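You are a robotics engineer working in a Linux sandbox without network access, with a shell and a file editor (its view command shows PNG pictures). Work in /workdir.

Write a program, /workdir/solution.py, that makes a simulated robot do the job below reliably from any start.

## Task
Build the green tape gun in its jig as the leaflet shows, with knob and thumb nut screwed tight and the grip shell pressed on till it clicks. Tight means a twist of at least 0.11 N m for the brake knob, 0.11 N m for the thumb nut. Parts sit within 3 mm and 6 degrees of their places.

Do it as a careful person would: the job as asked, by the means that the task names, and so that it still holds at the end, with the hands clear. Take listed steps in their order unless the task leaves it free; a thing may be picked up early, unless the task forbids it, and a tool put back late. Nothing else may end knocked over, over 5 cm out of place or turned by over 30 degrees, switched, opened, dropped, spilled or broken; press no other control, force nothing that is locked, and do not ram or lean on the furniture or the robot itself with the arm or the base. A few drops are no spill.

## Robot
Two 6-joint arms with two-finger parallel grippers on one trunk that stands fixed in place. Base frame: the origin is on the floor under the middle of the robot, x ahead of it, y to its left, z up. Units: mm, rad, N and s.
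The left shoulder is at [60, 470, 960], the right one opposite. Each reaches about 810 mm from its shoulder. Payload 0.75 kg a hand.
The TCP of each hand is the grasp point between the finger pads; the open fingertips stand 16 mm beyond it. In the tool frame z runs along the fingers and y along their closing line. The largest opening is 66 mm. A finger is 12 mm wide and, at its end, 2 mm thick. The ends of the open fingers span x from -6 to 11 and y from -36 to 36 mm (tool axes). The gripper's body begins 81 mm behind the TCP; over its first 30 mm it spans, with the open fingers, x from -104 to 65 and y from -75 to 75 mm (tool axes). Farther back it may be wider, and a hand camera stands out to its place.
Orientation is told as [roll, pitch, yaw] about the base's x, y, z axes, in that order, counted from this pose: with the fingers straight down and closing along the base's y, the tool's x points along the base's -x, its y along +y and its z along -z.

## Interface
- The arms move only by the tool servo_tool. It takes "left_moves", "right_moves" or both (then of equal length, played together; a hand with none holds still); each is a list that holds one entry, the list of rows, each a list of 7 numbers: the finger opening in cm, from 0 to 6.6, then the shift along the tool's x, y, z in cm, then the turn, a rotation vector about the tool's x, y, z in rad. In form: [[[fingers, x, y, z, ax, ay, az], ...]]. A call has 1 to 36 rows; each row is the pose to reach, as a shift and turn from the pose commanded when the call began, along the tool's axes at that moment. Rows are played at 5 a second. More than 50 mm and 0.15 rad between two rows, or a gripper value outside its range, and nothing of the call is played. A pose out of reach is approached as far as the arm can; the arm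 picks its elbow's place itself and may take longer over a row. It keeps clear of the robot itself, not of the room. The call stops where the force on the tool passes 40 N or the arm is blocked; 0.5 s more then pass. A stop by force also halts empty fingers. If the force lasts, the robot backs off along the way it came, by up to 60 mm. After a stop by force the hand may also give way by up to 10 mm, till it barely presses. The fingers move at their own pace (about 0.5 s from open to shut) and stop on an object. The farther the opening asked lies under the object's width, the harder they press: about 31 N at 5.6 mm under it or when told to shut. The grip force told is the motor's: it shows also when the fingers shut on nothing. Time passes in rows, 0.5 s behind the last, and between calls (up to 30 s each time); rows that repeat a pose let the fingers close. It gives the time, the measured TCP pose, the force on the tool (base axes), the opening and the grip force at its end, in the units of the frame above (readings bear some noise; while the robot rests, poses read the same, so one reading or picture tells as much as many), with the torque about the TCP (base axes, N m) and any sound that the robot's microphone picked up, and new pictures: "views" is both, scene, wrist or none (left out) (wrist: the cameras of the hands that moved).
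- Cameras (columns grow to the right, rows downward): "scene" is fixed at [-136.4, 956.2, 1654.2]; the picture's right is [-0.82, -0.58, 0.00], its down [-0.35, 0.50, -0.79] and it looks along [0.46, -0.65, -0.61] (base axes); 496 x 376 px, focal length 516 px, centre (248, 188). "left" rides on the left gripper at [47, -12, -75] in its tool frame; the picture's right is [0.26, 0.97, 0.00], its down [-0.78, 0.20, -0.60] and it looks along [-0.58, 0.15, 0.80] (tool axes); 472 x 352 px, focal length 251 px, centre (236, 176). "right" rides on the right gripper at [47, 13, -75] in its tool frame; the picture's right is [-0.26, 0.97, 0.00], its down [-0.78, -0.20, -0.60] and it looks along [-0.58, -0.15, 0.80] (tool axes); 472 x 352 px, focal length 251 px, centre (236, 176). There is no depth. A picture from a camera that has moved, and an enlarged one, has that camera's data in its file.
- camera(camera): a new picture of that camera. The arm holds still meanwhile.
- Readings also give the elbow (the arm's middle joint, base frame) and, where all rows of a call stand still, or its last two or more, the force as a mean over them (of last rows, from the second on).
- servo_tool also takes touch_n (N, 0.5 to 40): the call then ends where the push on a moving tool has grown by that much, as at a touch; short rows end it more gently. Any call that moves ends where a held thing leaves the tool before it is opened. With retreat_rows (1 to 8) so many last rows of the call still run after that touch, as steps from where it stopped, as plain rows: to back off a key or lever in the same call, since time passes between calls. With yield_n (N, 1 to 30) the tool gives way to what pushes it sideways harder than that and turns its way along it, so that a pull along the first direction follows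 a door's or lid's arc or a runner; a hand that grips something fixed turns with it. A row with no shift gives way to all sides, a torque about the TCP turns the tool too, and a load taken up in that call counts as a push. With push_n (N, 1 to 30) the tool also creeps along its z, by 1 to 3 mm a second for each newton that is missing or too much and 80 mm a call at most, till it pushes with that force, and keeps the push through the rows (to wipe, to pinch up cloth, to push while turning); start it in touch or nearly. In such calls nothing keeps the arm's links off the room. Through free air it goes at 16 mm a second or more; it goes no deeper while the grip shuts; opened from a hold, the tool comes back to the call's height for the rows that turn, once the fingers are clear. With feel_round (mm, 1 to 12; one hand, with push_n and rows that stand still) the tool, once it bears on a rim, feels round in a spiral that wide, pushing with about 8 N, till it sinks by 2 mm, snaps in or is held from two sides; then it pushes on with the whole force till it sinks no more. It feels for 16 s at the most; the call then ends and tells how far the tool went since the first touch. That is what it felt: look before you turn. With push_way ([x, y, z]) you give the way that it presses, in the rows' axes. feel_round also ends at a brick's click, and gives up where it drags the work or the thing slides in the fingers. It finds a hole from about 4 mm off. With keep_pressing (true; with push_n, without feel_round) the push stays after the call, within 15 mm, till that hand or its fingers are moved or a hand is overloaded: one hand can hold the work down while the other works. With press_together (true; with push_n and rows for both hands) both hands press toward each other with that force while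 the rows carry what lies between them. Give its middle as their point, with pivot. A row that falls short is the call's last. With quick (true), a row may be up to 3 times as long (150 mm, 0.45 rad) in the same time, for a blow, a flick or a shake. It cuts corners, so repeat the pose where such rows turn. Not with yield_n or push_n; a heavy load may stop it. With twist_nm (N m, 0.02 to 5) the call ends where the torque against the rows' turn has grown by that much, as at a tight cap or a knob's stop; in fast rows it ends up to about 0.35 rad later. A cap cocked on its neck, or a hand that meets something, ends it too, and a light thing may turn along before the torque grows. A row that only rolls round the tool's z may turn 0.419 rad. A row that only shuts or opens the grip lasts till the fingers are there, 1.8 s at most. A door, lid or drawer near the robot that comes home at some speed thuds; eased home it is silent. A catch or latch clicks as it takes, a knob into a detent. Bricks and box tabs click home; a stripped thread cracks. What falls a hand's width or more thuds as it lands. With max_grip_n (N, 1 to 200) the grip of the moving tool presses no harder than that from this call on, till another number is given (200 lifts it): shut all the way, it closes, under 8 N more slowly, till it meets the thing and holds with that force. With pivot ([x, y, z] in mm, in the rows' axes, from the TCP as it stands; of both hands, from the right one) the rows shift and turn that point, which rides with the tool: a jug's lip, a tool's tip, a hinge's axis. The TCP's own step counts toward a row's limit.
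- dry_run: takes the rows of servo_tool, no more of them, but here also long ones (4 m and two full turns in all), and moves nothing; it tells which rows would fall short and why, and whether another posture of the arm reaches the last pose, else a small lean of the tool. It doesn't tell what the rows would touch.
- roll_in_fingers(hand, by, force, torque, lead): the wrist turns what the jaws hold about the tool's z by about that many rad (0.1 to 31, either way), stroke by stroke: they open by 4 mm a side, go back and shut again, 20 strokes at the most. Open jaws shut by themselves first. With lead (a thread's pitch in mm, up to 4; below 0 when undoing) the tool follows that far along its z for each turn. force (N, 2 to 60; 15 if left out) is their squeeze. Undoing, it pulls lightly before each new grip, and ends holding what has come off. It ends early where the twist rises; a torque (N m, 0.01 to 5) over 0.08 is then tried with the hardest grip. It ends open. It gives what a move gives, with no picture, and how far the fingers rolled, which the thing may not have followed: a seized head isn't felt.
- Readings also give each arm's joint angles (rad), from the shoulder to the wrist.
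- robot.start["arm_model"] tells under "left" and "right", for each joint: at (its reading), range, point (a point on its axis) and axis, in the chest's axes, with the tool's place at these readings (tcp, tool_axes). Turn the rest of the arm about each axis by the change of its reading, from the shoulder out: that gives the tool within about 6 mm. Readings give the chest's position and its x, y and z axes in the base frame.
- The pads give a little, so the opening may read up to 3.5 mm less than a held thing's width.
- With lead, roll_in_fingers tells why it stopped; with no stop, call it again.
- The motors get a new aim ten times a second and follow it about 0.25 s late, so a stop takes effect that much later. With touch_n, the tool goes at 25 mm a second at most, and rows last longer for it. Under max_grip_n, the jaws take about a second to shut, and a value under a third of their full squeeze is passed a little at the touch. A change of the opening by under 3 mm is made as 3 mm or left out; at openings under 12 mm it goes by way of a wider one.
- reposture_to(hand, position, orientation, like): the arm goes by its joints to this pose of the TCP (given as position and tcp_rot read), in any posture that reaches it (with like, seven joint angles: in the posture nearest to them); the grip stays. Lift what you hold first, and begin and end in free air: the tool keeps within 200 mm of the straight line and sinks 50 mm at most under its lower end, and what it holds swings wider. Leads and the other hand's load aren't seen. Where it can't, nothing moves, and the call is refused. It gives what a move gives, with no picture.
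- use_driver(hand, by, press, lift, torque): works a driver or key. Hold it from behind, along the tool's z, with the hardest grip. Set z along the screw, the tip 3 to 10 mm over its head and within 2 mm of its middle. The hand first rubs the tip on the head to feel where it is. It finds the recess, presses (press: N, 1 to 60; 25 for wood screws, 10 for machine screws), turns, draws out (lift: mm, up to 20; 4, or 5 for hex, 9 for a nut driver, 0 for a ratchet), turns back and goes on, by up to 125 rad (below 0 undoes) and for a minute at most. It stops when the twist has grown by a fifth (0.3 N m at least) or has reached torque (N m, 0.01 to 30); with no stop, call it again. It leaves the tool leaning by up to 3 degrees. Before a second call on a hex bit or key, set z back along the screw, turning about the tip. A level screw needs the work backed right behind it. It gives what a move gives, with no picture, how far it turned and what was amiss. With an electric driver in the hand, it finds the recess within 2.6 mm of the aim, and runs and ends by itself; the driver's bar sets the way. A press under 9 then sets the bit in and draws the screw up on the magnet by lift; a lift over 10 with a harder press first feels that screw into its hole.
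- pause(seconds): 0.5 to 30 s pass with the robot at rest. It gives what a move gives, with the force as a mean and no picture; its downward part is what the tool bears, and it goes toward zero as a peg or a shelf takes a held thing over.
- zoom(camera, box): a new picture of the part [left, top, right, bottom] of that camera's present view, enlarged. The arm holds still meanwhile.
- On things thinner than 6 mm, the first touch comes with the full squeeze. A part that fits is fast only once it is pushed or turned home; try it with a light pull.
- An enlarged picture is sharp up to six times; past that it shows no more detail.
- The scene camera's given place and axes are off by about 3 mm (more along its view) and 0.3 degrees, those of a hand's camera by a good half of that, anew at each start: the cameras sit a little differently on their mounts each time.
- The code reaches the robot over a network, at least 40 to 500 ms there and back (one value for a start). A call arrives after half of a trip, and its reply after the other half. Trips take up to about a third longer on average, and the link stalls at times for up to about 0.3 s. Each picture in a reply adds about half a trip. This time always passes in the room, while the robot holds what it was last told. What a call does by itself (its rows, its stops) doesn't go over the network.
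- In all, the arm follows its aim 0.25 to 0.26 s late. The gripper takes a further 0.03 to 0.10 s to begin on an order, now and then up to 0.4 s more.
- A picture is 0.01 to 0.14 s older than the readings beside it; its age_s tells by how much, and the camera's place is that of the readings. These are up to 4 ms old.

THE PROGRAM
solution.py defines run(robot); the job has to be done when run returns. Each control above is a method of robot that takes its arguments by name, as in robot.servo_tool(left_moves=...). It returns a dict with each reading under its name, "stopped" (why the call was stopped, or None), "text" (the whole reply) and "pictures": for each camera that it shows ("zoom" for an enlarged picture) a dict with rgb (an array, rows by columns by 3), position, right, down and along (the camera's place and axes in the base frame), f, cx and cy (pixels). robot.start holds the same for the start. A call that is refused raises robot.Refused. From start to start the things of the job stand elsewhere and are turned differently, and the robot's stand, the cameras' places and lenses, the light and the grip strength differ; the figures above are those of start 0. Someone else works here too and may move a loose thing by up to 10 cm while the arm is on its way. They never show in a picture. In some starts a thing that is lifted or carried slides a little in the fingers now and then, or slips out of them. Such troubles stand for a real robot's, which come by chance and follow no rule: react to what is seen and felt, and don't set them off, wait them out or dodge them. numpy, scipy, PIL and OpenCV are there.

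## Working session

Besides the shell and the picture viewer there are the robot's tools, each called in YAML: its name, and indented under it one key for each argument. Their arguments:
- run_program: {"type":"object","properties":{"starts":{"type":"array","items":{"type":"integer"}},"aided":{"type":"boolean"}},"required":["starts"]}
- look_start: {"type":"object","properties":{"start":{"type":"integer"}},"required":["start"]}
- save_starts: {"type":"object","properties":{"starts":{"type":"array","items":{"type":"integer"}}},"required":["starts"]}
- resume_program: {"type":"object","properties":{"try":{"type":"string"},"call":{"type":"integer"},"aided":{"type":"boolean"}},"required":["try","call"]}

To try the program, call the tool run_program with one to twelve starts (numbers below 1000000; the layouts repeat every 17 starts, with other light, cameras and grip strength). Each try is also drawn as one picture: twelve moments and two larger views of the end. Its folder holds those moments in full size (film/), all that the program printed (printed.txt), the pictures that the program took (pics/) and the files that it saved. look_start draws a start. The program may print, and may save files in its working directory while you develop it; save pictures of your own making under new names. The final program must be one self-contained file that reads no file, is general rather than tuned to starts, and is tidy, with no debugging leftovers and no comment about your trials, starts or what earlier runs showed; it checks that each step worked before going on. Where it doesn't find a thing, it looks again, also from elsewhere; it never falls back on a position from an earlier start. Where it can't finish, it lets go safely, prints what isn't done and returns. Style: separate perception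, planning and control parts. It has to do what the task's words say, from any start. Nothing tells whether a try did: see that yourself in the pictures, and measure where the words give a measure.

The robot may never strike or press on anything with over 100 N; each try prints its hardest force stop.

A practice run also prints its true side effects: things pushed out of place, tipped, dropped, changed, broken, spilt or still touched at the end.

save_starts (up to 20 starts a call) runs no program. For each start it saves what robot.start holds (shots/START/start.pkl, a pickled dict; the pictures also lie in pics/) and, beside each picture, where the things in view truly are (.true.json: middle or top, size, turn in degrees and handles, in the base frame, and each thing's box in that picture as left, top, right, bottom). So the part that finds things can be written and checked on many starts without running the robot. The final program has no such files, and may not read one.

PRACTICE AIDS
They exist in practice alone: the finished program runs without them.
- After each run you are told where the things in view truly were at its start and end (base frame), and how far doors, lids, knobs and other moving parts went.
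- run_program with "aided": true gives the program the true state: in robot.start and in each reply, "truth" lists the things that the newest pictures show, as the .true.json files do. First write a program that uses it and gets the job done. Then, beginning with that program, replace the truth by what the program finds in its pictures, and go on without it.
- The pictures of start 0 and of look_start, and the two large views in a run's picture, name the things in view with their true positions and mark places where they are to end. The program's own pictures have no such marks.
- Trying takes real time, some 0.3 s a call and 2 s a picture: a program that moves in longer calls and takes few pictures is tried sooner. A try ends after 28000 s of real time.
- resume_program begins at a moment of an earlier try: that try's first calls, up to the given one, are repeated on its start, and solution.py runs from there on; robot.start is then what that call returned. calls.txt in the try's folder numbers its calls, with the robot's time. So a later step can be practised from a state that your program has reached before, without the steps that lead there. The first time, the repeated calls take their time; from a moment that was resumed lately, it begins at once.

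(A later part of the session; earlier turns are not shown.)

```bash
cd /workdir; cat src/50_planning.py
```

```text
# ======================================================================
# Planning: grasps, clearance, routes from hand to hand, ways and strokes
# ======================================================================

FINGERTIP = np.array([3.6, 0.0, 16.0])
WIDEST = 66.0
Grasp = namedtuple("Grasp", "pose width cost")
Option = namedtuple("Option", "cost side grasp pose opening")
Meeting = namedtuple("Meeting", "cost place taking")


def pinches(places, width, depths, pitches, turn=np.eye(3), sides=(0,), cost=0.0):
    """Grasps that close along the turned y axis, pitched about it, with the tips so deep past each place."""
    return [Grasp(rigid(turn, place) @ rigid(tool_rotation(side, pitch)) @ rigid(None, UP * depth - FINGERTIP), width,
                  cost + 0.3 * number + 0.12 * (max(depths) - depth))
            for number, place in enumerate(places) for depth in depths for pitch in pitches for side in sides]


def heights(*values):
    return [UP * value for value in values]


ABOVE, AROUND, BOTH = range(-60, 61, 10), range(-165, 181, 15), (0, 180)
GRASPS = {
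    "washer": pinches(heights(2), 34, [4], ABOVE),
    "hub": pinches(heights(55), 22, [7], ABOVE),
    "roll": pinches([(0, 44.5, 40)], 13, [7], ABOVE, sides=BOTH),
    "knob": pinches(heights(8), 29.5, [5, 2], AROUND),
    "guide": pinches(heights(41, 30), 14, [7, 3.5], AROUND),
    "rubber": pinches(heights(40, 30), 30, [7], AROUND),
    "wiper": pinches(heights(40, 30), 13.8, [6], AROUND, sides=BOTH)
    + pinches(heights(25.75), 51.5, [4, 1.5], AROUND, rot_x(90), BOTH, 1.0),
    "cheek": pinches([(x, 0, 3.5) for x in (0, 12, 24, 36)], 28, [5], ABOVE, sides=BOTH),
    "nut": pinches(heights(7.4), 24, [4.5, 2, 0], AROUND),
    "shell": pinches([(x, 0, 8) for x in (0, 16, -16, 32, -32, 44, -44)], 33, [4], range(-70, 71, 10), sides=BOTH),
}
# For parts that lie awkwardly.
SPARE_GRASPS = {
    "washer": pinches(heights(2), 34, [2, 1], ABOVE, cost=1.0) + pinches([(0, 0, 2)], 4, [-7], [0], rot_x(90), BOTH, 1.0),
    "hub": pinches([(0, 33.5, 42)], 3, [6], ABOVE, sides=BOTH, cost=1.0),
    "roll": pinches(heights(24), 48, [-34], [0], rot_x(90), BOTH, 1.0),
    "knob": pinches(heights(8), 16, [-2], [0], rot_x(90), BOTH, 1.0),
    "guide": pinches(heights(46, 35), 14, [4, 1.5], AROUND, cost=1.0)
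    + pinches(heights(25.75), 51.5, [3], [0], rot_x(90), BOTH, 1.0),
    "rubber": pinches(heights(45, 35), 30, [3], AROUND, cost=1.0)
    + pinches(heights(25.75), 51.5, [3], [0], rot_x(90), BOTH, 1.0),
    "wiper": pinches([(0, 4.5, z) for z in (25.75, 40, 11.5)], 13.8, [1.5], ABOVE, rot_z(90) @ rot_y(90), BOTH, 1.5),
    "cheek": pinches([(x, 0, 3.5) for x in (0, 24, 42)], 28, [2.5], ABOVE, sides=BOTH, cost=1.0)
    + pinches([(x, -8, 3.5) for x in (0, 24, -24)], 7, [6], ABOVE, rot_x(90), BOTH, 1.0),
    "nut": pinches(heights(6), 12, [-1], [0], rot_x(90), BOTH, 1.0),
    "shell": pinches([(x, 0, 8) for x in (0, 28, -28)], 33, [4, 1], AROUND, sides=BOTH, cost=1.0)
    + pinches([(x, 0, 7.1) for x in (0, 28, -28)], 14.2, [0], AROUND, rot_x(90), BOTH, 1.0),
}
# Height of each part's underside where it meets its post, and how far above its seat it is let go.
ENTRY = dict(washer=78, hub=78, roll=78, knob=78, guide=61.5, rubber=74.4, wiper=61.5, cheek=74.4, nut=74.4, shell=33)
RELEASE = dict(washer=7, roll=18, knob=6, nut=6)
THREADED = ("knob", "nut")
HOVER = 5.0


def poses_of(grasps):
    return np.array([grasp.pose for grasp in grasps])


def cost_of(option):
    return option.cost


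def equivalents(part, pose, step=15):
    """The poses in which the part would look and work the same."""
    turns = spin(2, np.radians(np.arange(0, 360, step) if part.round else [0]))
    return (pose @ np.array(part.twins)[:, None] @ turns).reshape(-1, 4, 4)


def nearest_equivalent(part, pose, present):
    """Of the poses equivalent to the first, the one turned least from the present one."""
    turns = [pose @ twin for twin in part.twins]
    if part.round:
        turns = [rigid(rotation_between(present[:3, 2], turn[:3, 2]) @ present[:3, :3], turn[:3, 3]) for turn in turns]
    return min(turns, key=lambda turn: gap(turn, present)[1])


def centred(part, pose):
    return pose @ rigid(None, part.mesh.centre)


def mouth_of(part, pose):
    """The middle of the face that points down."""
    return apply(pose, UP * (0 if pose[2, 2] > 0 else part.height))


def tip_of(part):
    """Where the part meets its post."""
    return np.r_[part.seat[:2, 3], ENTRY[part.name]]


def top_of(part):
    """A place on the seated part's top that is clear of its post."""
    return apply(part.seat, [0, 44.5 if part.name == "roll" else 0, part.height])


def sight_marks(part, pose):
    """Places on a part that a camera should be able to see."""
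    return apply(pose, [part.mesh.centre, UP * 0, UP * part.height])


def is_on_post(part, seat, pose):
    seat = nearest_equivalent(part, seat, pose)
    mouth = mouth_of(part, pose)
    offset = mouth - mouth_of(part, seat)
    return np.linalg.norm(offset[:2]) < 3.5 and offset[2] > -4 and mouth[2] < ENTRY[part.name] - 1.9 and gap(seat, pose)[1] < 10


def screwed(pose, axis, degrees, step):
    """The hand's poses as it turns clockwise about the axis, bearing down a little and following the thread."""
    angles = eased(degrees / step) * degrees
    poses = axis @ spin(2, -np.radians(angles)) @ inverse(axis) @ pose
    return shifted(poses, -np.outer(angles / 360 + np.minimum(angles / 20, 1.0), UP))


def stands_in(part, grasp):
    """Whether the hand is above the part when that is upright."""
    return min((twin @ grasp.pose)[2, 2] for twin in part.twins) < -0.45


def hover_height(part):
    """How far above its seat a part is lined up."""
    return ENTRY[part.name] + HOVER - part.seat[2, 3]


def approach(poses):
    """The direction from which a hand comes down on a grasp."""
    return unit(UP - poses[..., :3, 2])


@functools.lru_cache(maxsize=None)
def hand_mesh(opening):
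    return Mesh(hand_solids(opening))


@functools.lru_cache(maxsize=None)
def hand_cloud(opening):
    """Points on a hand, with the room that each needs: little at the tips, more behind."""
    mesh = hand_mesh(opening)
    points = np.r_[mesh.corners, mesh.points, mesh.surface(2.5)[0]]
    margins = np.clip(1.4 + 0.06 * (FINGERTIP[2] - points[:, 2]), 1.4, 9.0)
    size = 2 ** np.round(np.log2(2 * margins))[:, None]
    kept = np.unique(np.c_[points // size, size], axis=0, return_index=True)[1]
    return points[kept], margins[kept]


def headroom(points):
    """How far the points are from the floor that the table and the board make."""
    beside = (np.abs(points[..., :2]) - np.array(BOARD[:2]) / 2).max(-1)
    return np.minimum(np.maximum(beside, points[..., 2]), points[..., 2] - TABLE_TOP)


def any_pinches(part, pose, turns):
    """Pinches of a lying part by a hand turned in these ways: poses, widths and how unsafe they are."""
    centre = apply(pose, part.mesh.centre)
    cloud = np.float32((apply(pose, part.mesh.points[thinned(np.arange(len(part.mesh.points)), 900)]) - centre) @ turns)
    x, y, z = np.moveaxis(cloud, -1, 0)
    places = np.arange(-part.mesh.radius - 10, part.mesh.radius + 10, 5)
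    first, second = np.array([[cloud[np.arange(len(turns)), (side * y - 0.2 * z - 1000 * (np.abs(x - place) > 5)).argmax(1)]
                               for place in places] for side in (1, -1)])
    places = np.broadcast_to(places[:, None], first.shape[:2])
    widths, middles = np.where(np.abs(first[..., 0] - places) > 5, 0, (first - second)[..., 1]), (first + second)[..., 1] / 2
    wedge = (widths - np.min([np.roll(widths, step, 0) for step in (-2, -1, 0, 1, 2)], 0)) / 2
    slant = np.degrees(np.arctan2(np.linalg.norm((first - second)[..., ::2], axis=-1), widths))
    skew = np.degrees(np.arctan(np.gradient(middles, 5, axis=0)))
    risks = wedge + (slant / 15) ** 2 + (skew / 20) ** 2 + np.abs(places) / 25
    kept = (widths > 6) & (widths < 50) & (wedge < 2) & (slant < 40)
    tips = np.stack([places, middles, np.maximum(first, second)[..., 2]], -1)[kept]
    hands = np.tile(rigid(None, centre), (len(tips), 1, 1))
    hands[:, :3, :3] = turns[np.nonzero(kept)[1]]
    depths = np.array([3, 5, 8])
    hands = [shifted(hands, np.einsum("nij,nj->ni", hands[:, :3, :3], tips + UP * depth - FINGERTIP)) for depth in depths]
    return np.concatenate(hands), np.tile(widths[kept], 3), (risks[kept] + 6 / depths[:, None]).ravel()


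class Obstacles:
    """Things to keep clear of, besides the floor."""

    def __init__(self, clouds):
        self.tree = cKDTree(np.concatenate(clouds))

    def clearance(self, poses, cloud, floor=True):
        """For each pose, the least share of its margin that a point keeps clear (3 at most)."""
        points, margins = cloud
        places = poses[:, None, :3, 3] + points @ poses[:, :3, :3].transpose(0, 2, 1)
        shares = np.full(len(poses), 3.0)
        if floor:
            shares = np.minimum(shares, (headroom(places) / margins).min(1))
        free = shares > 0.5
        for near, bound in ((margins < 4, 12.0), (margins >= 4, 27.0)):
            if near.any() and free.any():
                distances = self.tree.query(places[free][:, near], distance_upper_bound=bound)[0]
                shares[free] = np.minimum(shares[free], (distances / margins[near]).min(1))
                free = shares > 0.5
        return shares


def crowding(shares):
    """The cost of having only so much clearance."""
    return np.where(shares > 0.6, 2.0 / np.maximum(shares, 0.6) ** 2 + 60 * np.maximum(0.85 - shares, 0), np.inf)


class Planner:
    """Chooses which hand takes a part, how, and by what way it gets to its seat."""

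    TURNS = Rotation.random(1500, 0).as_matrix()
    DOWNWARD = np.array([rigid(tool_rotation(heading, lean, heading - twist))
                         for heading, lean, twist in grid(range(0, 360, 15), range(5, 61, 5), range(0, 360, 15))])

    def __init__(self, calibration):
        self.calibration = calibration
        self.dice, self.whim = np.random.default_rng(0), 0.0

    def strain(self, side, poses):
        """The cost of an arm's posture at each pose, infinite where out of reach; the whim varies plans after setbacks."""
        joints = self.calibration.joints(side, poses)
        room = self.calibration.linkages[side].room(joints)
        cost = 0.1 / (np.maximum(room, 0) + 0.06) + 0.15 * joints[..., 3] ** 2 + 0.03 * joints[..., 5] ** 2
        cost += 0.06 / (joints[..., 4] ** 2 + 0.015) + 0.2 / ((joints[..., 2] - Linkage.CRANK) ** 2 + 0.03)
        return np.where(room > 0.02, cost + self.whim * self.dice.random(cost.shape), np.inf)

    def best_options(self, side, grasps, poses, costs, obstacles, spares, beside=None):
        """For each grasp (row of poses), the cheapest pose that is clear along its way out and as the fingers shut."""
        options = []
        for grasp, row, cost, way in zip(grasps, poses, costs, approach(poses)):
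            some = np.argsort(cost)[:min(10, np.isfinite(cost).sum())]
            best = Option(np.inf, side, grasp, None, None)
            shut = beside.clearance(row[some], hand_cloud(int(grasp.width))) if beside and len(some) else 3.0
            for number, spare in enumerate(spares if len(some) else ()):
                opening = int(min(grasp.width + spare, WIDEST))
                shares = np.minimum(obstacles.clearance(row[some], hand_cloud(opening)), shut)
                for i in np.argsort(cost[some] + crowding(shares))[:2]:
                    extra = grasp.cost + cost[some[i]] + 0.8 * number
                    if extra + crowding(shares[i]) < best.cost:
                        out = np.array([shifted(row[some[i]], way[some[i]] * mm) for mm in (8, 18, 32)])
                        total = extra + crowding(min(shares[i], obstacles.clearance(out, hand_cloud(opening)).min()))
                        best = min(best, Option(total, side, grasp, row[some[i]], opening), key=cost_of)
            options.append(best)
        return options

    def effort(self, side, poses, rise):
        """The cost of coming down to each pose from so much higher up."""
        lean = np.degrees(np.arccos(np.clip(-poses[..., 2, 2], -1, 1)))
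        costs = self.strain(side, poses) + 0.5 * self.strain(side, shifted(poses, UP * rise)) + (lean / 65) ** 2
        return np.where((lean > 72) | (np.abs(poses[..., 2, 1]) > 0.62), np.inf, costs)

    def picks(self, side, part, grasps, pose, around, beside):
        """The best way to take the lying part with each of the grasps; the obstacles with the part and without it."""
        poses = equivalents(part, pose) @ poses_of(grasps)[:, None]
        return self.best_options(side, grasps, poses, self.effort(side, poses, 40), around, (18, 10, 26), beside)

    def makeshifts(self, part, pose, around, beside):
        """Picks with any pinch that will hold the part."""
        centre, options = apply(pose, part.mesh.centre), []
        for side in SIDES:
            inward = unit((apply(self.calibration.base, self.calibration.linkages[side].shoulder) - centre) * [1, 1, 0])
            turns = self.DOWNWARD[np.isfinite(self.effort(side, shifted(self.DOWNWARD, centre + inward * part.mesh.radius / 2), 40))]
            if len(turns) < 20:
                continue
            poses, widths, risks = any_pinches(part, pose, turns[thinned(np.arange(len(turns)), 2500), :3, :3])
            corners = FINGERTIP + grid([-5, 5], [0], [0]) + np.multiply.outer(widths / 2 + 5, [[[0, 1, 0]], [[0, -1, 0]]])
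            corners = poses[:, None, :3, 3] + corners.reshape(-1, 4, 3) @ poses[:, :3, :3].transpose(0, 2, 1)
            costs = np.where(headroom(corners).min(1) > 1.2, risks + self.effort(side, poses, 40), np.inf)
            some = np.argsort(costs)[:min(160, np.isfinite(costs).sum())]
            grasps = [Grasp(inverse(pose) @ poses[i], widths[i], 0) for i in some]
            options += self.best_options(side, grasps, poses[some, None], costs[some, None], around, (16, 10), beside)
        return [option for option in options if np.isfinite(option.cost)]

    def shove(self, part, pose, around, beside):
        """Where to put the shut fingertips, and the push from there, that leave a part easiest to take; or None."""
        centre, cloud = apply(pose, part.mesh.centre), apply(pose, part.mesh.cloud)
        along = pose[:3, (np.ptp(part.mesh.corners, axis=0) * np.hypot(*pose[:2, :3])).argmax()]
        shoves = []
        for quarter in range(4):
            way = rot_z(90 * quarter) @ unit(along * [1, 1, 0])
            behind = centre + way * (((cloud - centre) @ way).min() - 11)
            start = min((self.touch(behind + UP * rise, around) for rise in (-2, 1, 4)), key=cost_of)
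            for length in (25, 45) if np.isfinite(start.cost) else ():
                moved = cloud + way * length
                hit = beside.tree.query(moved[::5], distance_upper_bound=3)[0].min() < 2
                if not hit and (headroom(moved) < -1).sum() <= (headroom(cloud) < -1).sum() + len(cloud) / 100:
                    picks = self.makeshifts(part, shifted(pose, way * length), Obstacles([beside.tree.data, moved]), beside)
                    shoves.append((start.cost + min([pick.cost for pick in picks] + [50]), start, way * (length + 9)))
        return min(shoves, key=lambda shove: shove[0])[1:] if shoves else None

    def seatings(self, side, part, grasps, obstacles):
        """The best way to put the part on its seat with each of the grasps."""
        release = RELEASE.get(part.name, 0)
        poses = shifted(equivalents(part, part.seat, 10), UP * release) @ poses_of(grasps)[:, None]
        costs = 1.5 * self.effort(side, poses, hover_height(part) + 6 - release)
        return self.best_options(side, grasps, poses, costs, obstacles, (9,))

    @staticmethod
    def free_places(part, turns, obstacles):
        """Poses in which the part, turned in one of these ways, rests on the board with room around it."""
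        points = part.mesh.cloud[::10]
        spots = grid(np.arange(-105, 50, 25), np.arange(-260, 261, 30), [0.5])
        places = np.array([rigid(turn, spot - UP * (part.mesh.corners @ turn[2]).min()) for turn in turns for spot in spots])
        places = places[[np.abs(apply(place, points)[:, 0]).max() < BOARD[0] / 2 - 5 for place in places]]
        return places[obstacles.clearance(places, (points, np.full(len(points), 9.0)), False) > 2.2]

    def lay_down(self, side, part, grasp, obstacles):
        """The easiest way to get a held part onto the board: upright, or else whichever way up."""
        anyhow = [tool_rotation(0, lean) @ grasp.pose[:3, :3].T for lean in (-30, 0, 30)]
        turns = [rot_z(heading) @ turn for heading in range(0, 360, 45) for turn in [np.eye(3)] + anyhow]
        places = self.free_places(part, turns, obstacles)
        poses = places @ grasp.pose
        tips = [poses @ np.r_[FINGERTIP + [0, y, 0], 1] for y in (-grasp.width / 2 - 6, grasp.width / 2 + 6)]
        poses = shifted(poses, np.outer(np.maximum(6 - np.min(tips, 0)[:, 2], 0), UP))[None]
        costs = self.effort(side, poses, 40) + 4 * (places[:, 2, 2] < 0.999)
        return self.best_options(side, [grasp], poses, costs, obstacles, (12,))[0]

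    def set_downs(self, side, part, grasps, obstacles, seatings):
        """For each grasp, the best way to stand the part where a hand can take it straight to its seat."""
        places = self.free_places(part, [rot_z(yaw) for yaw in range(0, 360, 360 if part.round else 30)], obstacles)
        rests = np.array([equivalents(part, place, 20) for place in places])
        onward = [option.cost + self.effort(option.side, rests @ option.grasp.pose, 40).min(1)
                  for option in sorted(seatings, key=cost_of)[:12]]
        own = self.effort(side, rests[:, None] @ poses_of(grasps[::1 + len(grasps) // 12])[:, None], 40).min((1, 2))
        chosen = []
        for number in np.argsort(np.min(onward, 0) + own)[:16]:
            costs = [option.cost + self.picks(option.side, part, [option.grasp], places[number], obstacles, None)[0].cost
                     for option in sorted(seatings, key=cost_of)[:12]]
            chosen.append((number, min(costs)))
        numbers, costs = map(list, zip(*chosen))
        poses = rests[numbers].reshape(-1, 4, 4) @ poses_of(grasps)[:, None]
        costs = self.effort(side, poses, 40) + np.repeat(costs, rests.shape[1])
        return self.best_options(side, grasps, poses, costs, obstacles, (12,))

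    def handovers(self, part, giver, grasp, takings):
        """Meetings of the hands in which the other one gets one of the takings' grasps, best first."""
        taker = opposite(giver)
        holder = Obstacles([apply(grasp.pose, hand_mesh(int(grasp.width + 4)).cloud)])
        itself = Obstacles([part.mesh.cloud])
        pairs = []
        for option in sorted((o for o in takings if np.isfinite(o.cost)), key=cost_of)[:24]:
            opening = int(min(option.grasp.width + 14, WIDEST))
            poses = equivalents(part, np.eye(4), 30) @ option.grasp.pose
            shares = np.min([holder.clearance(poses @ rigid(None, -UP * back), hand_cloud(opening), False) for back in (0, 12)], 0)
            if itself.clearance(poses[:1], hand_cloud(opening), False)[0] > 0.8:
                pairs += [(option.cost + 2 * crowding(share) + 0.6 * (1 + pose[:3, 2] @ grasp.pose[:3, 2]) ** 2, option, pose, opening)
                          for share, pose in zip(shares, poses) if share > 1.0]
        meetings = []
        for cost, option, pose, opening in sorted(pairs, key=lambda pair: pair[0])[:8]:
            strain, place = self.meeting_place(giver, taker, inverse(grasp.pose) @ pose)
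            if np.isfinite(strain):
                meetings.append(Meeting(cost + strain, place, option._replace(pose=pose, opening=opening)))
        return sorted(meetings, key=cost_of)

    def meeting_place(self, giver, taker, relative):
        """The giver's pose over the board's near half at which both arms are most at ease."""
        middle = apply(self.calibration.base, [470, 0, 0])
        poses = np.tile(np.eye(4), (3, len(self.TURNS), 1, 1))
        poses[..., :3, :3] = self.TURNS
        poses[..., :3, 3] = np.array([[middle[0], middle[1] + y, 190] for y in (-70, 0, 70)])[:, None]
        poses = poses.reshape(-1, 4, 4)
        costs = 0.0
        for side, own in ((giver, poses), (taker, poses @ relative)):
            outward = own[:, 1, 2] * (1 if side == "left" else -1)
            costs = costs + 0.5 * (self.strain(side, own) + self.strain(side, own @ rigid(None, -UP * 50)))
            costs = costs + np.where((own[:, 2, 2] > 0.1) | (outward > -0.2), np.inf, 0.5 * own[:, 2, 2])
        return costs.min(), poses[costs.argmin()]

    def route(self, part, pose, around, beside, shunned):
        """The pick from which the part gets to its seat most easily; None if no hand can take it."""
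        usual, every = GRASPS[part.name], GRASPS[part.name] + SPARE_GRASPS[part.name]
        routes = [(np.inf, None)]
        for grasps, enough in ((usual, 18), (every, 48)):
            seatings = {side: self.seatings(side, part, grasps, beside) for side in SIDES}
            picks = [(pick.cost + shunned(pick), pick, seating) for side in SIDES for pick, seating
                     in zip(self.picks(side, part, grasps, pose, around, beside), seatings[side]) if np.isfinite(pick.cost)]
            routes += [(cost + min(seating.cost, 30 + 10 * (not stands_in(part, pick.grasp))), pick)
                       for cost, pick, seating in picks]
            for cost, pick, _ in sorted(picks, key=lambda entry: entry[0])[:8]:
                takings = seatings[opposite(pick.side)]
                if cost + min(takings, key=cost_of).cost + 4 < min(route[0] for route in routes):
                    routes += [(cost + meeting.cost + 3, pick) for meeting in self.handovers(part, pick.side, pick.grasp, takings)]
            if min(route[0] for route in routes) < enough:
                break
        else:
            routes += [(pick.cost + shunned(pick) + 40, pick) for pick in self.makeshifts(part, pose, around, beside)]
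        return min(routes, key=lambda route: route[0])[1]

    def next_move(self, side, part, grasp, obstacles):
        """What to do with a held part: ("seat", "hand over" or "set down", how); None if nothing helps."""
        if gap(squared(part, inverse(grasp.pose)), inverse(grasp.pose))[1] > 18:
            return None
        seating = self.seatings(side, part, [grasp], obstacles)[0]
        if np.isfinite(seating.cost):
            return "seat", seating
        other, every = opposite(side), GRASPS[part.name] + SPARE_GRASPS[part.name]
        seatings = {hand: self.seatings(hand, part, every, obstacles) for hand in SIDES}
        meetings = self.handovers(part, side, grasp, seatings[other])
        if meetings:
            return "hand over", meetings[0]
        onward = seatings[side] + seatings[other]
        setting = self.set_downs(side, part, [grasp], obstacles, onward)[0]
        if np.isfinite(setting.cost):
            return "set down", setting
        meetings = self.handovers(part, side, grasp, self.set_downs(other, part, every, obstacles, onward))
        return ("hand over", meetings[0]) if meetings else None

    def viewpoint(self, side, targets, eyes, obstacles):
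        """A pose whose camera sees the targets freely, from low down and across the views from the eyes; or None."""
        focus = targets.mean(0)
        heading, slope, roll, distance = grid(np.arange(0, 360, 15), (18, 30, 42, 54), np.arange(0, 360, 30), (215, 265)).T
        cameras = spin(2, np.radians(heading)) @ spin(1, np.radians(90 + slope)) @ spin(2, np.radians(roll))
        sights = cameras[:, :3, 2].copy()
        cameras[:, :3, 3] = focus - distance[:, None] * sights
        poses = cameras @ rigid(rot_x(-14)) @ inverse(self.calibration.mounts[side].pose)
        costs = self.strain(side, poses) + 4 * ((sights @ unit(focus - eyes).T) ** 2).sum(1) + (slope / 45) ** 2 + distance / 200
        some = np.argsort(costs)[:min(120, np.isfinite(costs).sum())]
        if not len(some):
            return None
        towards = unit(cameras[some, None, :3, 3] - targets)
        lines = targets[:, None] + towards[:, :, None] * np.arange(14, 170, 4)[:, None]
        hidden = (obstacles.tree.query(lines, distance_upper_bound=5)[0].min(-1) < 4).mean(1)
        costs = costs[some] + 8 * hidden
        some = some[np.argsort(costs)[:40]]
        clear = obstacles.clearance(poses[some], hand_cloud(int(WIDEST))) > 2.9
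        return poses[some[clear.argmax()]] if clear.any() else None

    def way(self, side, first, last, cloud, obstacles):
        """Joints to pass through: the ends raised from the shoulder as little as keeps the hand clear."""
        ways = []
        for rise in (0.0, 0.06, 0.12, 0.2, 0.3, 0.42):
            ends = np.array([first, last])
            tops = self.calibration.tool(side, ends)[:, 2, 3]
            ends[:, 1] -= np.maximum(rise - (tops - tops.min()) / 650, 0)
            stops = [first, *ends, last]
            between = np.concatenate([np.linspace(a, b, 2 + int(np.abs(b - a).max() / 0.05)) for a, b in zip(stops, stops[1:])])
            poses = self.calibration.tool(side, between)
            shares = obstacles.clearance(poses, cloud)
            apart = np.minimum(*(np.linalg.norm(poses[:, :3, 3] - poses[end, :3, 3], axis=1) for end in (0, -1)))
            needed = np.minimum(0.8 * min(shares[0], shares[-1], 1.5) + apart / 40, 2.5)
            ways.append(((shares - needed).min(), stops))
            if ways[-1][0] >= 0:
                break
        return max(ways, key=lambda way: way[0])[1]

    def strokes(self, side, part, obstacles, bend):
        """Clockwise turns about a threaded part with the elbow bent so much: the hand's poses, 5 degrees apart."""
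        cloud = hand_cloud(int(GRASPS[part.name][0].width + 12))
        for grasp in pinches(heights(8), 0, [4], range(-60, 61, 5)):
            poses = part.seat @ spin(2, np.radians(np.arange(270, -271, -5))) @ grasp.pose
            joints = self.calibration.joints(side, poses)
            good = np.isfinite(self.strain(side, poses) + self.strain(side, shifted(poses, UP * 20)))
            good &= (joints[:, 2] > Linkage.CRANK + bend) & (np.abs(joints[:, 4]) > 0.22) & (np.abs(joints[:, 3]) < 1.5)
            good[1:] &= np.abs(np.diff(joints, axis=0)).max(1) < 0.3
            poses = poses[longest_run(good)]
            poses = poses[longest_run(obstacles.clearance(poses, cloud) > 1.1)] if len(poses) else poses
            spare = max(len(poses) - 29, 0)
            if len(poses):
                yield poses[spare // 2:len(poses) - (spare + 1) // 2]

    def stroke(self, part, obstacles):
        """The hand and the poses that turn a threaded part best, with a well bent elbow if that can be."""
        for bend, least in ((0.6, 14), (0.45, 11), (0.25, 4)):
            strokes = [(side, poses) for side in SIDES for poses in self.strokes(side, part, obstacles, bend) if len(poses) >= least]
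            if strokes:
                return max(strokes, key=lambda stroke: len(stroke[1]) * (0.6 - 0.4 * stroke[1][0, 2, 2]))
        return None, None

    def touch(self, place, obstacles):
        """The best way to bring the shut fingertips to a place."""
        options = []
        for side in SIDES:
            grasps = pinches([place], 0, [0], range(-55, 56, 5))
            poses = rigid(None, place) @ spin(2, np.radians(np.arange(0, 360, 10))) @ rigid(None, -place) @ poses_of(grasps)[:, None]
            costs = self.effort(side, poses, 20) - 4 * poses[..., 2, 2]
            options += self.best_options(side, grasps, poses, costs, obstacles, (0,))
        return min(options, key=cost_of)


def longest_run(flags):
    """The slice of the longest stretch of true flags."""
    changes = np.flatnonzero(np.diff(np.r_[0, flags, 0])).reshape(-1, 2)
    return slice(*max(changes, key=lambda run: run[1] - run[0], default=(0, 0)))
```

```bash
cd /workdir; cat src/60_control.py src/45_scene.py
```

```text
# ======================================================================
# Control: soft arms, moved so that their readings arrive where they should
# ======================================================================


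FULL_GRIP = 200


def eased(steps):
    """Shares of a move for about so many full steps, starting and ending gently."""
    speeds = np.r_[0.4, np.ones(max(int(np.ceil(steps - 1.0)), 1)), 0.45, 0.15]
    return np.cumsum(speeds) / speeds.sum()


class Arm:
    """One arm and its gripper.  Poses are true ones, in the work frame."""

    SAG = np.array([0, 32, 32, 0, 0, 0]) / 1000
    FRICTION = np.array([1.7, 15, 8.5, 3, 3.5, 4]) / 1000
    STIFFNESS = np.array([75, 280, 250, 70, 70, 70])

    def __init__(self, robot, side, calibration):
        self.robot, self.side, self.calibration = robot, side, calibration
        self.linkage = calibration.linkages[side]
        self.clicked = False
        self.note(robot.start)
        self.aim = self.goal = self.joints
        self.sense, self.trim = np.zeros((2, 6))
        self.unsure = True
        self.error = np.eye(4)
        self.opening = WIDEST
        self.part = self.held = self.span = None

    def note(self, reply):
        turn = Rotation.from_euler("xyz", reply[self.side + "_tcp_rot"]).as_matrix() @ TOOL_DOWN
        rough = np.array(reply[self.side + "_joint angles"])[Linkage.MOVING]
        joints = self.linkage.solve(rigid(turn, reply[self.side + "_position"]), rough)
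        self.joints = joints if np.abs(joints - rough).max() < 0.03 else rough
        self.width = reply[self.side + "_grip_width"]
        self.force = np.array(reply[self.side + "_contact_force"])
        self.torque = np.array(reply[self.side + "_wrist_torque"])
        self.reply = reply
        self.clicked |= bool(re.search(r"heard:.*(snap|click)", reply.get("text", "")))

    def pose_at(self, joints):
        return self.calibration.tool(self.side, joints) @ self.error

    @property
    def pose(self):
        return self.pose_at(self.joints)

    def seen_from(self, camera):
        """Take note of where the hand's camera was found to be."""
        self.error = inverse(self.calibration.tool(self.side, self.joints)) @ camera @ inverse(self.calibration.mounts[self.side].pose)

    def readings_for(self, poses, near=None):
        return self.calibration.joints(self.side, poses @ inverse(self.error), near)

    def jump(self, joints):
        """Go by the robot's own joint move, which also tells exactly what the arm aims at."""
        aim = joints - self.SAG * self.linkage.loads(joints)
        pose = self.linkage.forward(aim)
        self.unsure = False
        self.note(self.robot.reposture_to(
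            hand=self.side, position=pose[:3, 3].tolist(), like=np.insert(aim, 2, 0).tolist(),
            orientation=Rotation.from_matrix(pose[:3, :3] @ TOOL_DOWN).as_euler("xyz").tolist()))
        self.aim, self.goal = aim, self.joints
        self.sense, self.trim = np.zeros((2, 6))

    def subdivided(self, aims, quick):
        """The aims, with more put in wherever a step is longer than a row may be."""
        rows = [self.aim]
        for aim in aims:
            mm, degrees = gap(*self.linkage.forward(np.array([rows[-1], aim])))
            length = max(mm / 42, degrees / 7.5, np.abs(aim - rows[-1]).max() / 0.2) / (2.5 if quick else 1)
            rows.extend(np.linspace(rows[-1], aim, 2 + int(length))[1:])
        return np.array(rows[1:])

    def play(self, aims, **options):
        """Send the aims as rows; returns why the robot stopped early, if it did."""
        aims = self.subdivided(aims, "quick" in options)
        while len(aims):
            moves = inverse(self.linkage.forward(self.aim)) @ self.linkage.forward(aims[:36])
            turns = Rotation.from_matrix(moves[:, :3, :3]).as_rotvec()
            count = np.r_[np.linalg.norm(turns, axis=1) > 2.6, True].argmax()
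            rows = np.c_[np.full(len(moves), self.opening), moves[:, :3, 3]] / 10
            self.note(self.robot.servo_tool(**{self.side + "_moves": [np.c_[rows, turns][:count].tolist()]}, **options))
            if self.reply["stopped"]:
                self.aim = self.goal = self.joints
                self.unsure = True
                return self.reply["stopped"]
            self.aim, aims = aims[count - 1], aims[count:]
        return None

    def follow(self, path, fade=False, fingers_first=False, **options):
        """Lead the readings along the path, allowing for gravity and friction."""
        if self.unsure:
            self.jump(self.joints)
        aims = [self.aim] if fingers_first else []
        for joints, share in zip(path, np.linspace(1, 0, len(path) + 1)[1:]):
            self.sense = np.clip(self.sense + (joints - self.goal) / 0.003, -1, 1)
            self.goal = joints
            aims.append(joints - self.SAG * self.linkage.loads(joints) + self.FRICTION * self.sense
                        + self.trim * (share if fade else 1))
        self.trim = self.trim * (not fade)
        return self.play(aims, **options)

    def sweep(self, stops, speed=30.0):
        """Move by the joints through the stops, at most speed mm to a row."""
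        fine = np.concatenate([np.linspace(a, b, 12) for a, b in zip(stops, stops[1:])])
        poses = self.linkage.forward(fine)
        steps = [max(mm, 6 * degrees, 300 * np.abs(turn).max()) / speed + 1e-6
                 for (mm, degrees), turn in zip(map(gap, poses, poses[1:]), np.diff(fine, axis=0))]
        along = np.r_[0, np.cumsum(steps)]
        return self.follow(np.array([np.interp(eased(along[-1]) * along[-1], along, angles) for angles in fine.T]).T, True)

    def pass_through(self, poses, **options):
        """Move through the poses, as far as they are within reach."""
        path = [self.goal]
        for pose in poses:
            joints = self.readings_for(pose, path[-1])
            if self.linkage.room(joints) < -0.05:
                break
            path.append(joints)
        return self.follow(path[1:], **options) if len(path) > 1 else "out of reach"

    def glide(self, pose, speed=10.0, **options):
        """Move along the straight line to the pose."""
        first = self.pose_at(self.goal)
        mm, degrees = gap(first, pose)
        return self.pass_through([blend(first, pose, share) for share in eased(max(mm, 4 * degrees) / speed)], **options)

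    def shift(self, offset, speed=8.0):
        return self.glide(shifted(self.pose_at(self.goal), offset), speed)

    def miss(self, pose):
        return pose[:3, 3] - self.pose[:3, 3]

    def settle(self, pose, way, tolerance):
        """Come to the pose from the given way, and again with a corrected aim until it is met."""
        stopped = self.glide(pose)
        for _ in range(3):
            miss = self.miss(pose)
            if stopped or np.linalg.norm(miss - 0.7 * (miss @ way) * way) < tolerance:
                break
            joints = self.goal
            self.trim = self.trim + np.clip(0.5 * (joints - self.joints), -0.01, 0.01)
            out = np.nan_to_num(self.readings_for(shifted(pose, 14 * way), joints) - joints)
            back = np.where(out < 0, -1, 1) * np.clip(np.abs(out), [0.007, 0.016, 0.016, 0.014, 0.014, 0.014], 0.05)
            stopped = self.follow([joints + back * share for share in (0.6, 1, 1, 0.65, 0.3, 0.08, 0)])
        return stopped

    def close_in(self, pose, way, distance):
        """Go straight in to the pose from so far out; a hand that arrives beside it backs out and aims again."""
        aim = pose
        for attempt in range(3):
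            if attempt:
                self.glide(shifted(aim, distance * way))
            stopped = self.settle(shifted(aim, distance * way), way, 1.6) or self.glide(aim, 6)
            miss = self.miss(pose)
            if stopped or np.linalg.norm(miss) < 2.0:
                break
            aim = shifted(aim, 0.7 * np.clip(miss, -4, 4))
        return stopped

    def relax(self):
        """Aim at where the arm is, so that it neither presses nor creeps."""
        self.goal, self.sense = self.joints, np.zeros(6)
        self.follow([self.goal])

    def give(self, force):
        """How far the joints give under a force that pushes the fingertips up."""
        tips = self.linkage.forward(self.joints + np.r_[np.zeros((1, 6)), 1e-3 * np.eye(6)]) @ np.r_[FINGERTIP, 1]
        return force * (tips[1:, 2] - tips[0, 2]) / self.STIFFNESS

    def lean(self):
        """The level direction in which a part skids when the hand is merely lowered onto something."""
        moved = self.pose_at(self.joints + self.give(1.0)) - self.pose
        return unit((moved @ np.r_[FINGERTIP, 1])[:3] * [1, 1, 0])

    def bear(self, force):
        """Press straight down on what is under the hand with about so many newtons."""
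        return self.follow(np.linspace(self.goal, self.joints - self.give(force), 5)[[1, 2, 3, 4, 4]])

    def feel_for_hole(self):
        self.play([self.aim] * 6, push_n=6, push_way=(-self.pose[2, :3]).tolist(), feel_round=4)
        self.goal, self.unsure = self.joints, True

    def open_to(self, opening):
        self.opening = float(np.clip(opening, 0, WIDEST))
        for _ in range(3):
            self.play([self.aim], max_grip_n=FULL_GRIP)
            if self.width > self.opening - 4:
                break

    def squeeze(self, force):
        """Shut the fingers until they press with the force."""
        self.opening = 0.0
        for _ in range(4):
            self.play([self.aim], max_grip_n=force)
            if self.reply[self.side + "_finger_force"] > 0.7 * min(force, 22):
                break
class Scene:
    """What is known to be where on the table."""

    def __init__(self):
        self.frame = Placed(np.eye(4), certainty([0.6, 0.6, 0.05], [0.03, 0.03, 0.5]), FRAME_MESH, "frame")
        self.fixed = [Placed(np.eye(4), None, BOARD_MESH, "board"), self.frame]
        self.bodies = {body.name: body for body in self.fixed}
        self.clutter = np.zeros((0, 3))

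    def put(self, part, pose):
        self.bodies[part.name] = Placed(pose, None, part.mesh, part.name)

    def seat(self, part):
        """The part's place on the frame, which has a little play in its jig."""
        return self.frame.pose @ part.seat

    def others(self, name=None):
        return [body for body in self.bodies.values() if body.name != name]

    def clouds(self, without=None):
        """Points on everything that stands above the table and the board."""
        clouds = [apply(body.pose, body.mesh.cloud) for body in self.others(without) if body.name != "board"]
        return clouds + [BOARD_MESH.cloud[BOARD_MESH.cloud[:, 2] > 1], self.clutter]

    def note_surroundings(self, shots):
        """Find the leaflet, which the search for parts has to leave out."""
        leaflet = find_leaflet(shots)
        if leaflet is not None:
            self.bodies[leaflet.name] = leaflet

    def note_clutter(self, shots):
        """Put walls round the unknown things that stand beside the board."""
        plan = find_clutter(shots, self.others())
        plan[np.ix_(np.abs(PLAN_X) < BOARD[0] / 2 + 25, np.abs(PLAN_Y) < BOARD[1] / 2 + 25)] = 0
        plan[PLAN_X < 0] = 0
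        rows, columns = np.nonzero(plan - cv2.erode(plan, disc(3)))
        outline = np.c_[PLAN_X[rows], PLAN_Y[columns]]
        self.clutter = np.concatenate([level(outline, z) for z in np.arange(TABLE_TOP, 80, 6)])


class Eyes:
    """Takes pictures with the hands' cameras and works out where they were taken from."""

    def __init__(self, robot, calibration, scene):
        self.robot, self.calibration, self.scene = robot, calibration, scene
        self.woods = {side: np.array([5.0, 0.05, 0.25]) for side in SIDES}

    def trace(self, *what):
        pass

    def picture(self, side):
        return self.robot.camera(camera=side)["pictures"][side]

    def enlarged(self, side, shot, focus, radius):
        """A zoom on the ball round the focus, or None if it fills the picture anyway."""
        size = np.array([shot.width, shot.height])
        half = size / size[1] * max(shot.f * radius / np.linalg.norm(focus - shot.camera.pose[:3, 3]), size[1] / 10)
        if half[1] > 0.38 * size[1]:
            return None
        centre = np.clip(shot.pixels(focus), half, size - half)
        box = np.round(np.r_[centre - half, centre + half]).astype(int).tolist()
        return self.robot.zoom(camera=side, box=box)["pictures"]["zoom"]

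    def shot(self, side, picture, camera, width):
        shot = Shot(picture, camera)
        shot.cover([solid.moved(inverse(self.calibration.mounts[side].pose)) for solid in finger_solids(width)])
        shot.wood = self.woods[side]
        return shot

    def register(self, side, joints, shots):
        """Fit the shots' common camera to the board and the frame; True if they showed well."""
        camera, frame, fixed = shots[0].camera, self.scene.frame, self.scene.fixed
        before = frame.pose

        def placing(start, handicap):
            camera.pose, frame.pose = start, before
            return support_of(fit(shots[:1], fixed, self.scene.others(), 8)) - handicap, camera.pose, frame.pose

        doubt = np.degrees(np.sqrt(np.trace(np.linalg.inv(camera.prior)[3:, 3:])))
        if doubt > 2:
            swing_camera(shots[0], fixed, min(7, 2.5 * doubt))
        placings = [placing(camera.pose, 0)]
        if placings[0][0] < 0.78:
            camera.pose, frame.pose = camera.expected, before
            placings += [placing(start, 0.015) for start in likely_cameras(shots[0], fixed, 3)]
        support, camera.pose, frame.pose = max(placings, key=lambda entry: entry[0])
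        traces = fit(shots, fixed, self.scene.others(), 4)
        enough = 0.55 if support == placings[0][0] else 0.66
        if max(support, support_of(traces)) < enough or sum(len(trace.ids) for trace in traces) < 40:
            camera.pose, frame.pose = camera.expected, before
            return False
        self.calibration.learn(side, joints, camera)
        return True

    def orient(self, views):
        """Learn the cameras' mounts and the board's place from a first tour; no shots if it was not found."""
        for side in SIDES:
            own = [(picture, width) for hand, picture, _, width in views if hand == side]
            fit_mount(self.calibration.mounts[side], own)
            tints = [self.shot(side, picture, None, width).wood_tint() for picture, width in own]
            tints = [tint for tint in tints if tint is not None]
            if tints:
                self.woods[side] = np.median(tints, axis=0)
        board = find_board([self.shot(side, picture, self.calibration.camera(side, joints), width)
                            for side, picture, joints, width in views])
        if board is None:
            return []
        self.calibration.anchor(self.calibration.board @ board)
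        shots = self.placed_shots(views)
        return shots if len(self.calibration.sightings) >= len(views) / 2 else []

    def placed_shots(self, views):
        """Shots of a tour's views, each fitted to the work where that shows in it."""
        shots = [self.shot(side, picture, None, width) for side, picture, _, width in views]
        unplaced = list(zip(shots, views))[::-1]
        for _ in range(2):
            for entry in list(unplaced):
                shot, (side, _, joints, _) = entry
                shot.camera = self.calibration.camera(side, joints)
                if self.register(side, joints, [shot]):
                    unplaced.remove(entry)
        for shot in shots:
            shot.camera.prior = None
        return shots

    def has_in_view(self, arm, point):
        x, y, z = apply(inverse(arm.pose @ self.calibration.mounts[arm.side].pose), point)
        return bool(z < 330 and abs(x) < 0.7 * z and abs(y) < 0.62 * z)

    def look(self, arm, focus=None, radius=None, blockers=()):
        """Shots from where the arm is, enlarged round the focus too; tells the arm where it truly is."""
        side = arm.side
        camera = self.calibration.camera(side, arm.joints)
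        shots = [self.shot(side, self.picture(side), camera, arm.width)]
        zoom = None if focus is None else self.enlarged(side, shots[0], focus, radius)
        if zoom is not None:
            shots.append(self.shot(side, zoom, camera, arm.width))
            shots[1].enlarged = True
        for shot in shots:
            shot.blockers = list(blockers)
        placed = self.register(side, arm.joints, shots)
        if not placed and len(edges_in_view(shots[0], self.scene.fixed, 120)[0]) > 120:
            self.calibration.loosen(7, 1.5)
            camera.prior = self.calibration.camera(side, arm.joints).prior
            placed = self.register(side, arm.joints, shots)
        self.trace(side, placed, camera)
        doubt = camera.spread if placed else np.linalg.inv(camera.prior)
        camera.play, camera.prior = np.linalg.inv(doubt + np.linalg.inv(certainty(0.25, 0.02))), None
        arm.seen_from(camera.pose)
        for shot in shots:
            shot.blockers = [body for body in blockers if body.name not in PARTS]
        return shots
```

```bash
cd /workdir; cat tr.sh; grep -v "^== check\|found" runs/023_start34/trace.txt | cut -c1-190 | tail -75
```

```text
#!/bin/bash
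# tr.sh run [from-pattern] [lines] [exclude]
f=$(ls -d /workdir/runs/$1* | head -1)/trace.txt
sed -n "/${2:-.}/,\$p" $f | grep -v "${4:-stroke\|turned\|found}" | cut -c1-${W:-170} | head -${3:-60}
[126 251s] held shell v13 sup 0.62 sc 4.9 [ 42.7 -74.8  40.4] tilt 5 ([41, -75, 40], 5, -92) n3 in [-31.    0.7  35.4] w 32.4
!! shell: it did not go onto its post
[128 256s] move shell right seat
[135 270s] held shell v14 sup 0.66 sc 4.4 [ 41.6 -72.8  43.8] tilt 0 ([41, -73, 43], 1, -91) n3 in [-31.3  -0.2  35.7] w 32.4
[135 270s] line up shell [-0.7 -1.3  1.4] 1.4
[140 281s] lower shell 0 [-0.4  0.1  2.4] [-5.8 -4.1  3. ]
[142 284s] lower shell 3 [-0.5  0.1  2.2] [-1.7 -1.3  3. ]
[144 286s] lower shell 6 [-0.6 -0.   2.2] [-2.2 -2.   8.4]
[149 287s] held shell v15 sup 0.66 sc 4.1 [ 40.  -73.4  40.1] tilt 1 ([40, -74, 40], 2, -92) n4 in [-30.8  -0.   35. ] w 32.4
   <150 servo_tool> the right tool went since the first touch: [-2.4, -2.4, -3.7] stopped in row 6 (right hand): it sank and bears again, or is held from two sides; the commanded pose is now
[153 303s] held shell v16 sup 0.64 sc 4.6 [ 41.7 -74.2  40.1] tilt 4 ([41, -74, 40], 5, -93) n3 in [-30.7   0.9  34.7] w 32.4
!! shell: it did not go onto its post
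[155 307s] move shell right seat
   <159 servo_tool> left hand out of reach, approached as far as the arm can: row 14 (row 14: the arm can't take that pose from this posture; short by 6.0 mm and 0.017 rad)
[160 320s] held shell v17 sup 0.69 sc 3.2 [ 41.2 -72.4  43.3] tilt 1 ([41, -74, 43], 1, -91) n1 in [-30.9  -0.   33.5] w 32.4
[160 320s] line up shell [-0.8 -1.1  1.8] 0.7
[165 330s] lower shell 0 [-0.2  0.3  0.5] [-3.9 -2.3  3.4]
[167 330s] held shell v18 sup 0.72 sc 3.0 [ 40.2 -72.4  37. ] tilt 1 ([40, -74, 38], 1, -91) n2 in [-31.8   0.1  34.8] w 32.4
[168 332s] lower shell 0 [0.6 1.9 1.6] [-8.4 -5.8  1.3]
[175 341s] seen shell v19 sup 0.69 sc 5.9 [ 41.7 -72.6  36.2] tilt 3 ([41, -74, 37], 0, -90) n2
   <177 servo_tool> left hand out of reach, approached as far as the arm can: row 17 (row 17: the arm is stretched; short by 5.0 mm and 0.087 rad)
   <179 servo_tool> left hand out of reach, approached as far as the arm can: row 2 (row 2: the arm is stretched; short by 8.0 mm and 0.0 rad)
   <180 servo_tool> left hand out of reach, approached as far as the arm can: row 1 (row 1: the arm is stretched; short by 40.0 mm and 0.052 rad)
   <181 servo_tool> left hand out of reach, approached as far as the arm can: row 1 (row 1: the arm is stretched; short by 39.0 mm and 0.052 rad)
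!! shell: row 4 steps farther than a row can; nothing moved
[189 362s] seen shell v20 sup 0.67 sc 6.7 [ 42.  -73.7  37. ] tilt 4 ([41, -74, 37], 0, -90) n4
!! shell: row 4 steps farther than a row can; nothing moved
[197 374s] seen shell v21 sup 0.67 sc 7.0 [ 42.  -73.7  36.9] tilt 4 ([41, -74, 37], 0, -90) n4
   <199 servo_tool> left hand out of reach, approached as far as the arm can: row 3 (row 3: the arm is stretched; short by 1.0 mm and 0.087 rad)
   <200 servo_tool> left hand out of reach, approached as far as the arm can: row 3 (row 3: the arm is stretched; short by 3.0 mm and 0.087 rad)
   <201 servo_tool> left hand out of reach, approached as far as the arm can: row 2 (row 2: the arm is stretched; short by 11.0 mm and 0.017 rad)
   <205 servo_tool> left hand out of reach, approached as far as the arm can: row 1 (row 1: the arm is stretched; short by 4.0 mm and 0.0 rad)
[206 395s] touch shell [-108.5  140.4  118.9] [ 3.3 -2.4 -1.5]
   <207 servo_tool> left hand out of reach, approached as far as the arm can: row 3 (row 3: the arm can't take that pose from this posture; short by 4.0 mm and 0.035 rad)
[207 397s] pushed shell 6 [-81.8 155.4 140.2] [ 2.6 -1.4 -1.7]
   <208 servo_tool> left hand out of reach, approached as far as the arm can: row 3 (row 3: joint 4 at its end (1 is at the shoulder); short by 6.0 mm and 0.07 rad)
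[208 398s] pushed shell 10 [-76.7 155.8 146. ] [ 2.5 -0.7 -1.8]
[209 400s] pushed shell 14 [-74.9 155.6 140.6] [ 0.6 -0.7  0.9]
[210 401s] pushed shell 18 [-76.9 155.1 127.6] [ 1.3 -1.2  0.6]
[211 403s] pushed shell 22 [-81.5 154.8 107.8] [ 1.  -1.2  1.8]
[212 404s] pushed shell 26 [-90.3 154.   82. ] [0.2 0.1 1.2]
[213 406s] pushed shell 30 [-102.   154.9   52.9] [-0.8 -0.1  0.1]
   <217 servo_tool> left hand out of reach, approached as far as the arm can: row 5 (row 5: joint 4 at its end (1 is at the shoulder); short by 10.0 mm and 0.035 rad)
[222 427s] touch shell [2.6 1.4 4.9] [ 0.3 -0.1  0. ]
[223 428s] pushed shell 6 [1.8 1.  3.9] [ 1.1 -0.8 11.2]
[224 430s] pushed shell 10 [ 2.6 -0.5  4.1] [-1.   0.  15.5]
[225 432s] pushed shell 14 [ 2.9 -1.5  3.9] [ 1.9  1.  20. ]
[226 433s] pushed shell 18 [ 4.4 -3.1  4. ] [ 4.   1.8 23.4]
[227 435s] pushed shell 22 [ 5.7 -5.1  3.5] [ 3.9  1.3 28.2]
[228 437s] pushed shell 26 [ 8.  -8.1  3.7] [-0.3 -1.4 35.4]
[229 438s] pushed shell 30 [ 10.3 -11.5   3.8] [ 4.8  3.2 35.6]
   <234 servo_tool> left hand out of reach, approached as far as the arm can: row 1 (row 1: joint 4 at its end (1 is at the shoulder); short by 11.0 mm and 0.017 rad)
[240 462s] touch shell [-232.4  191.   198.5] [-0.2 -0.5 -2.3]
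[241 466s] pushed shell 6 [-327.2  125.4  358.5] [-0.5  3.2 -1. ]
   <242 servo_tool> left hand out of reach, approached as far as the arm can: row 1 (row 1: joint 6 at its end (1 is at the shoulder); short by 10.0 mm and 0.105 rad)
[242 467s] pushed shell 10 [-326.8  126.   360.9] [ 0.3  2.5 -2.1]
[243 469s] pushed shell 14 [-325.9  127.1  360.2] [-1.   3.  -2.2]
[244 470s] pushed shell 18 [-326.1  128.   356.2] [-0.1  1.2 -0.4]
[245 472s] pushed shell 22 [-327.2  130.3  345.9] [-0.4 -2.2  2.4]
[246 474s] pushed shell 26 [-329.1  131.9  333. ] [-0.7 -0.2  0.3]
[247 475s] pushed shell 30 [-331.9  134.   317.9] [ 0.4 -0.5  2.1]
[255 497s] seen shell v22 sup 0.66 sc 5.9 [ 41.8 -73.2  36.9] tilt 4 ([41, -74, 37], 0, -90) n2
[272 530s] at grasp shell left [ 10.7 -10.6  -0.6] 4.8 0.0
[277 536s] shut shell 0.0 33
!! shell: the fingers missed it
[284 548s] seen shell v23 sup 0.69 sc 0.9 [ 42.2 -52.7   8.1] tilt 18 ([-7, -85, 7], 0, -105) n2
[288 561s] seen shell v24 sup 0.67 sc 1.0 [ 39.7 -48.    4. ] tilt 154 ([-7, -85, 7], 0, -105) n2
[291 572s] seen shell v25 sup 0.72 sc 2.0 [ 41.9 -49.2   7.4] tilt 157 ([-7, -85, 7], 0, -105) n2
[308 604s] at grasp shell left [ 0.6  6.8 -1.5] 14.8 0
[313 609s] shut shell 0.0 30.158684
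!! shell: the fingers missed it
[318 617s] seen shell v26 sup 0.66 sc 1.1 [ 40.2 -48.1   2.4] tilt 151 ([-7, -85, 7], 0, -105) n2
[329 638s] at grasp shell left [ 12.7 -18.1 -19.4] 10.3 1.6
!! shell: the fingers missed it
!! LEFT ['shell'] calls 330 cpu 119
```

```bash
cd /workdir; cat dev/harness.py; grep -h "^   <" runs/023_*/trace.txt | sed 's/[-0-9.]\+/N/g' | cut -c1-200 | sort | uniq -c | sort -rn | head -30; grep -c "out of reach" runs/02[23]_*/trace.txt
```

```text
"""development wrapper: counts calls, keeps the truth, logs sounds and stops"""
class Logged:
    def __init__(s,robot):
        s._r=robot; s.start=robot.start; s.Refused=robot.Refused; s.log=[]; s.truth={}; s.last=robot.start; s._note(robot.start)
    def _note(s,r):
        for t in r.get('truth',[]) or []: s.truth[t['name']]=t
    def __getattr__(s,name):
        f=getattr(s._r,name)
        def g(**k):
            s.log.append(None); r=f(**k); s._note(r)
            if 'left_position' in r:
                s.last=r; odd=[l[:160] for l in r['text'].split('\n') if 'joints allow' not in l and 'stops so far' not in l and not l.startswith(('left_','right_','chest','clock')) and 'torque grew' not in l and l.strip()]
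                if odd: print(f'   <{len(s.log)} {name}>',*odd,file=open('trace.txt','a'),flush=True)
            return r
        return g
     12    <N servo_tool> left hand out of reach, approached as far as the arm can: row N (row N: the arm is stretched; short by N mm and N rad)
      9    <N servo_tool> left hand out of reach, approached as far as the arm can: row N (row N: joint N at its end (N is at the shoulder); short by N mm and N rad)
      3    <N servo_tool> stopped in row N (left hand): the arm was blocked; the commanded pose is now the measured one
      3    <N servo_tool> left hand out of reach, approached as far as the arm can: row N (row N: the arm would meet the other arm; short by N mm and N rad)
      3    <N servo_tool> left hand out of reach, approached as far as the arm can: row N (row N: the arm can't take that pose from this posture; short by N mm and N rad)
      2    <N servo_tool> the right tool went since the first touch: [N, N, N] stopped in row N (right hand): it sank and bears again, or is held from two sides; the commanded pose is now the measured one
      2    <N servo_tool> heard: snap
      1    <N servo_tool> the right tool went since the first touch: [N, N, N]
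      1    <N servo_tool> stopped in row N (left hand): the arm was blocked (hand on the other arm); the commanded pose is now the measured one
      1    <N servo_tool> right hand out of reach, approached as far as the arm can: row N (row N: joint N at its end (N is at the shoulder); short by N mm and N rad)
runs/022_start13/trace.txt:0
runs/022_start2/trace.txt:0
runs/022_start6/trace.txt:0
runs/022_start9/trace.txt:0
runs/023_start34/trace.txt:14
runs/023_start35/trace.txt:1
runs/023_start38/trace.txt:0
runs/023_start39/trace.txt:0
runs/023_start41/trace.txt:0
runs/023_start44/trace.txt:0
runs/023_start48/trace.txt:0
runs/023_start49/trace.txt:13
```

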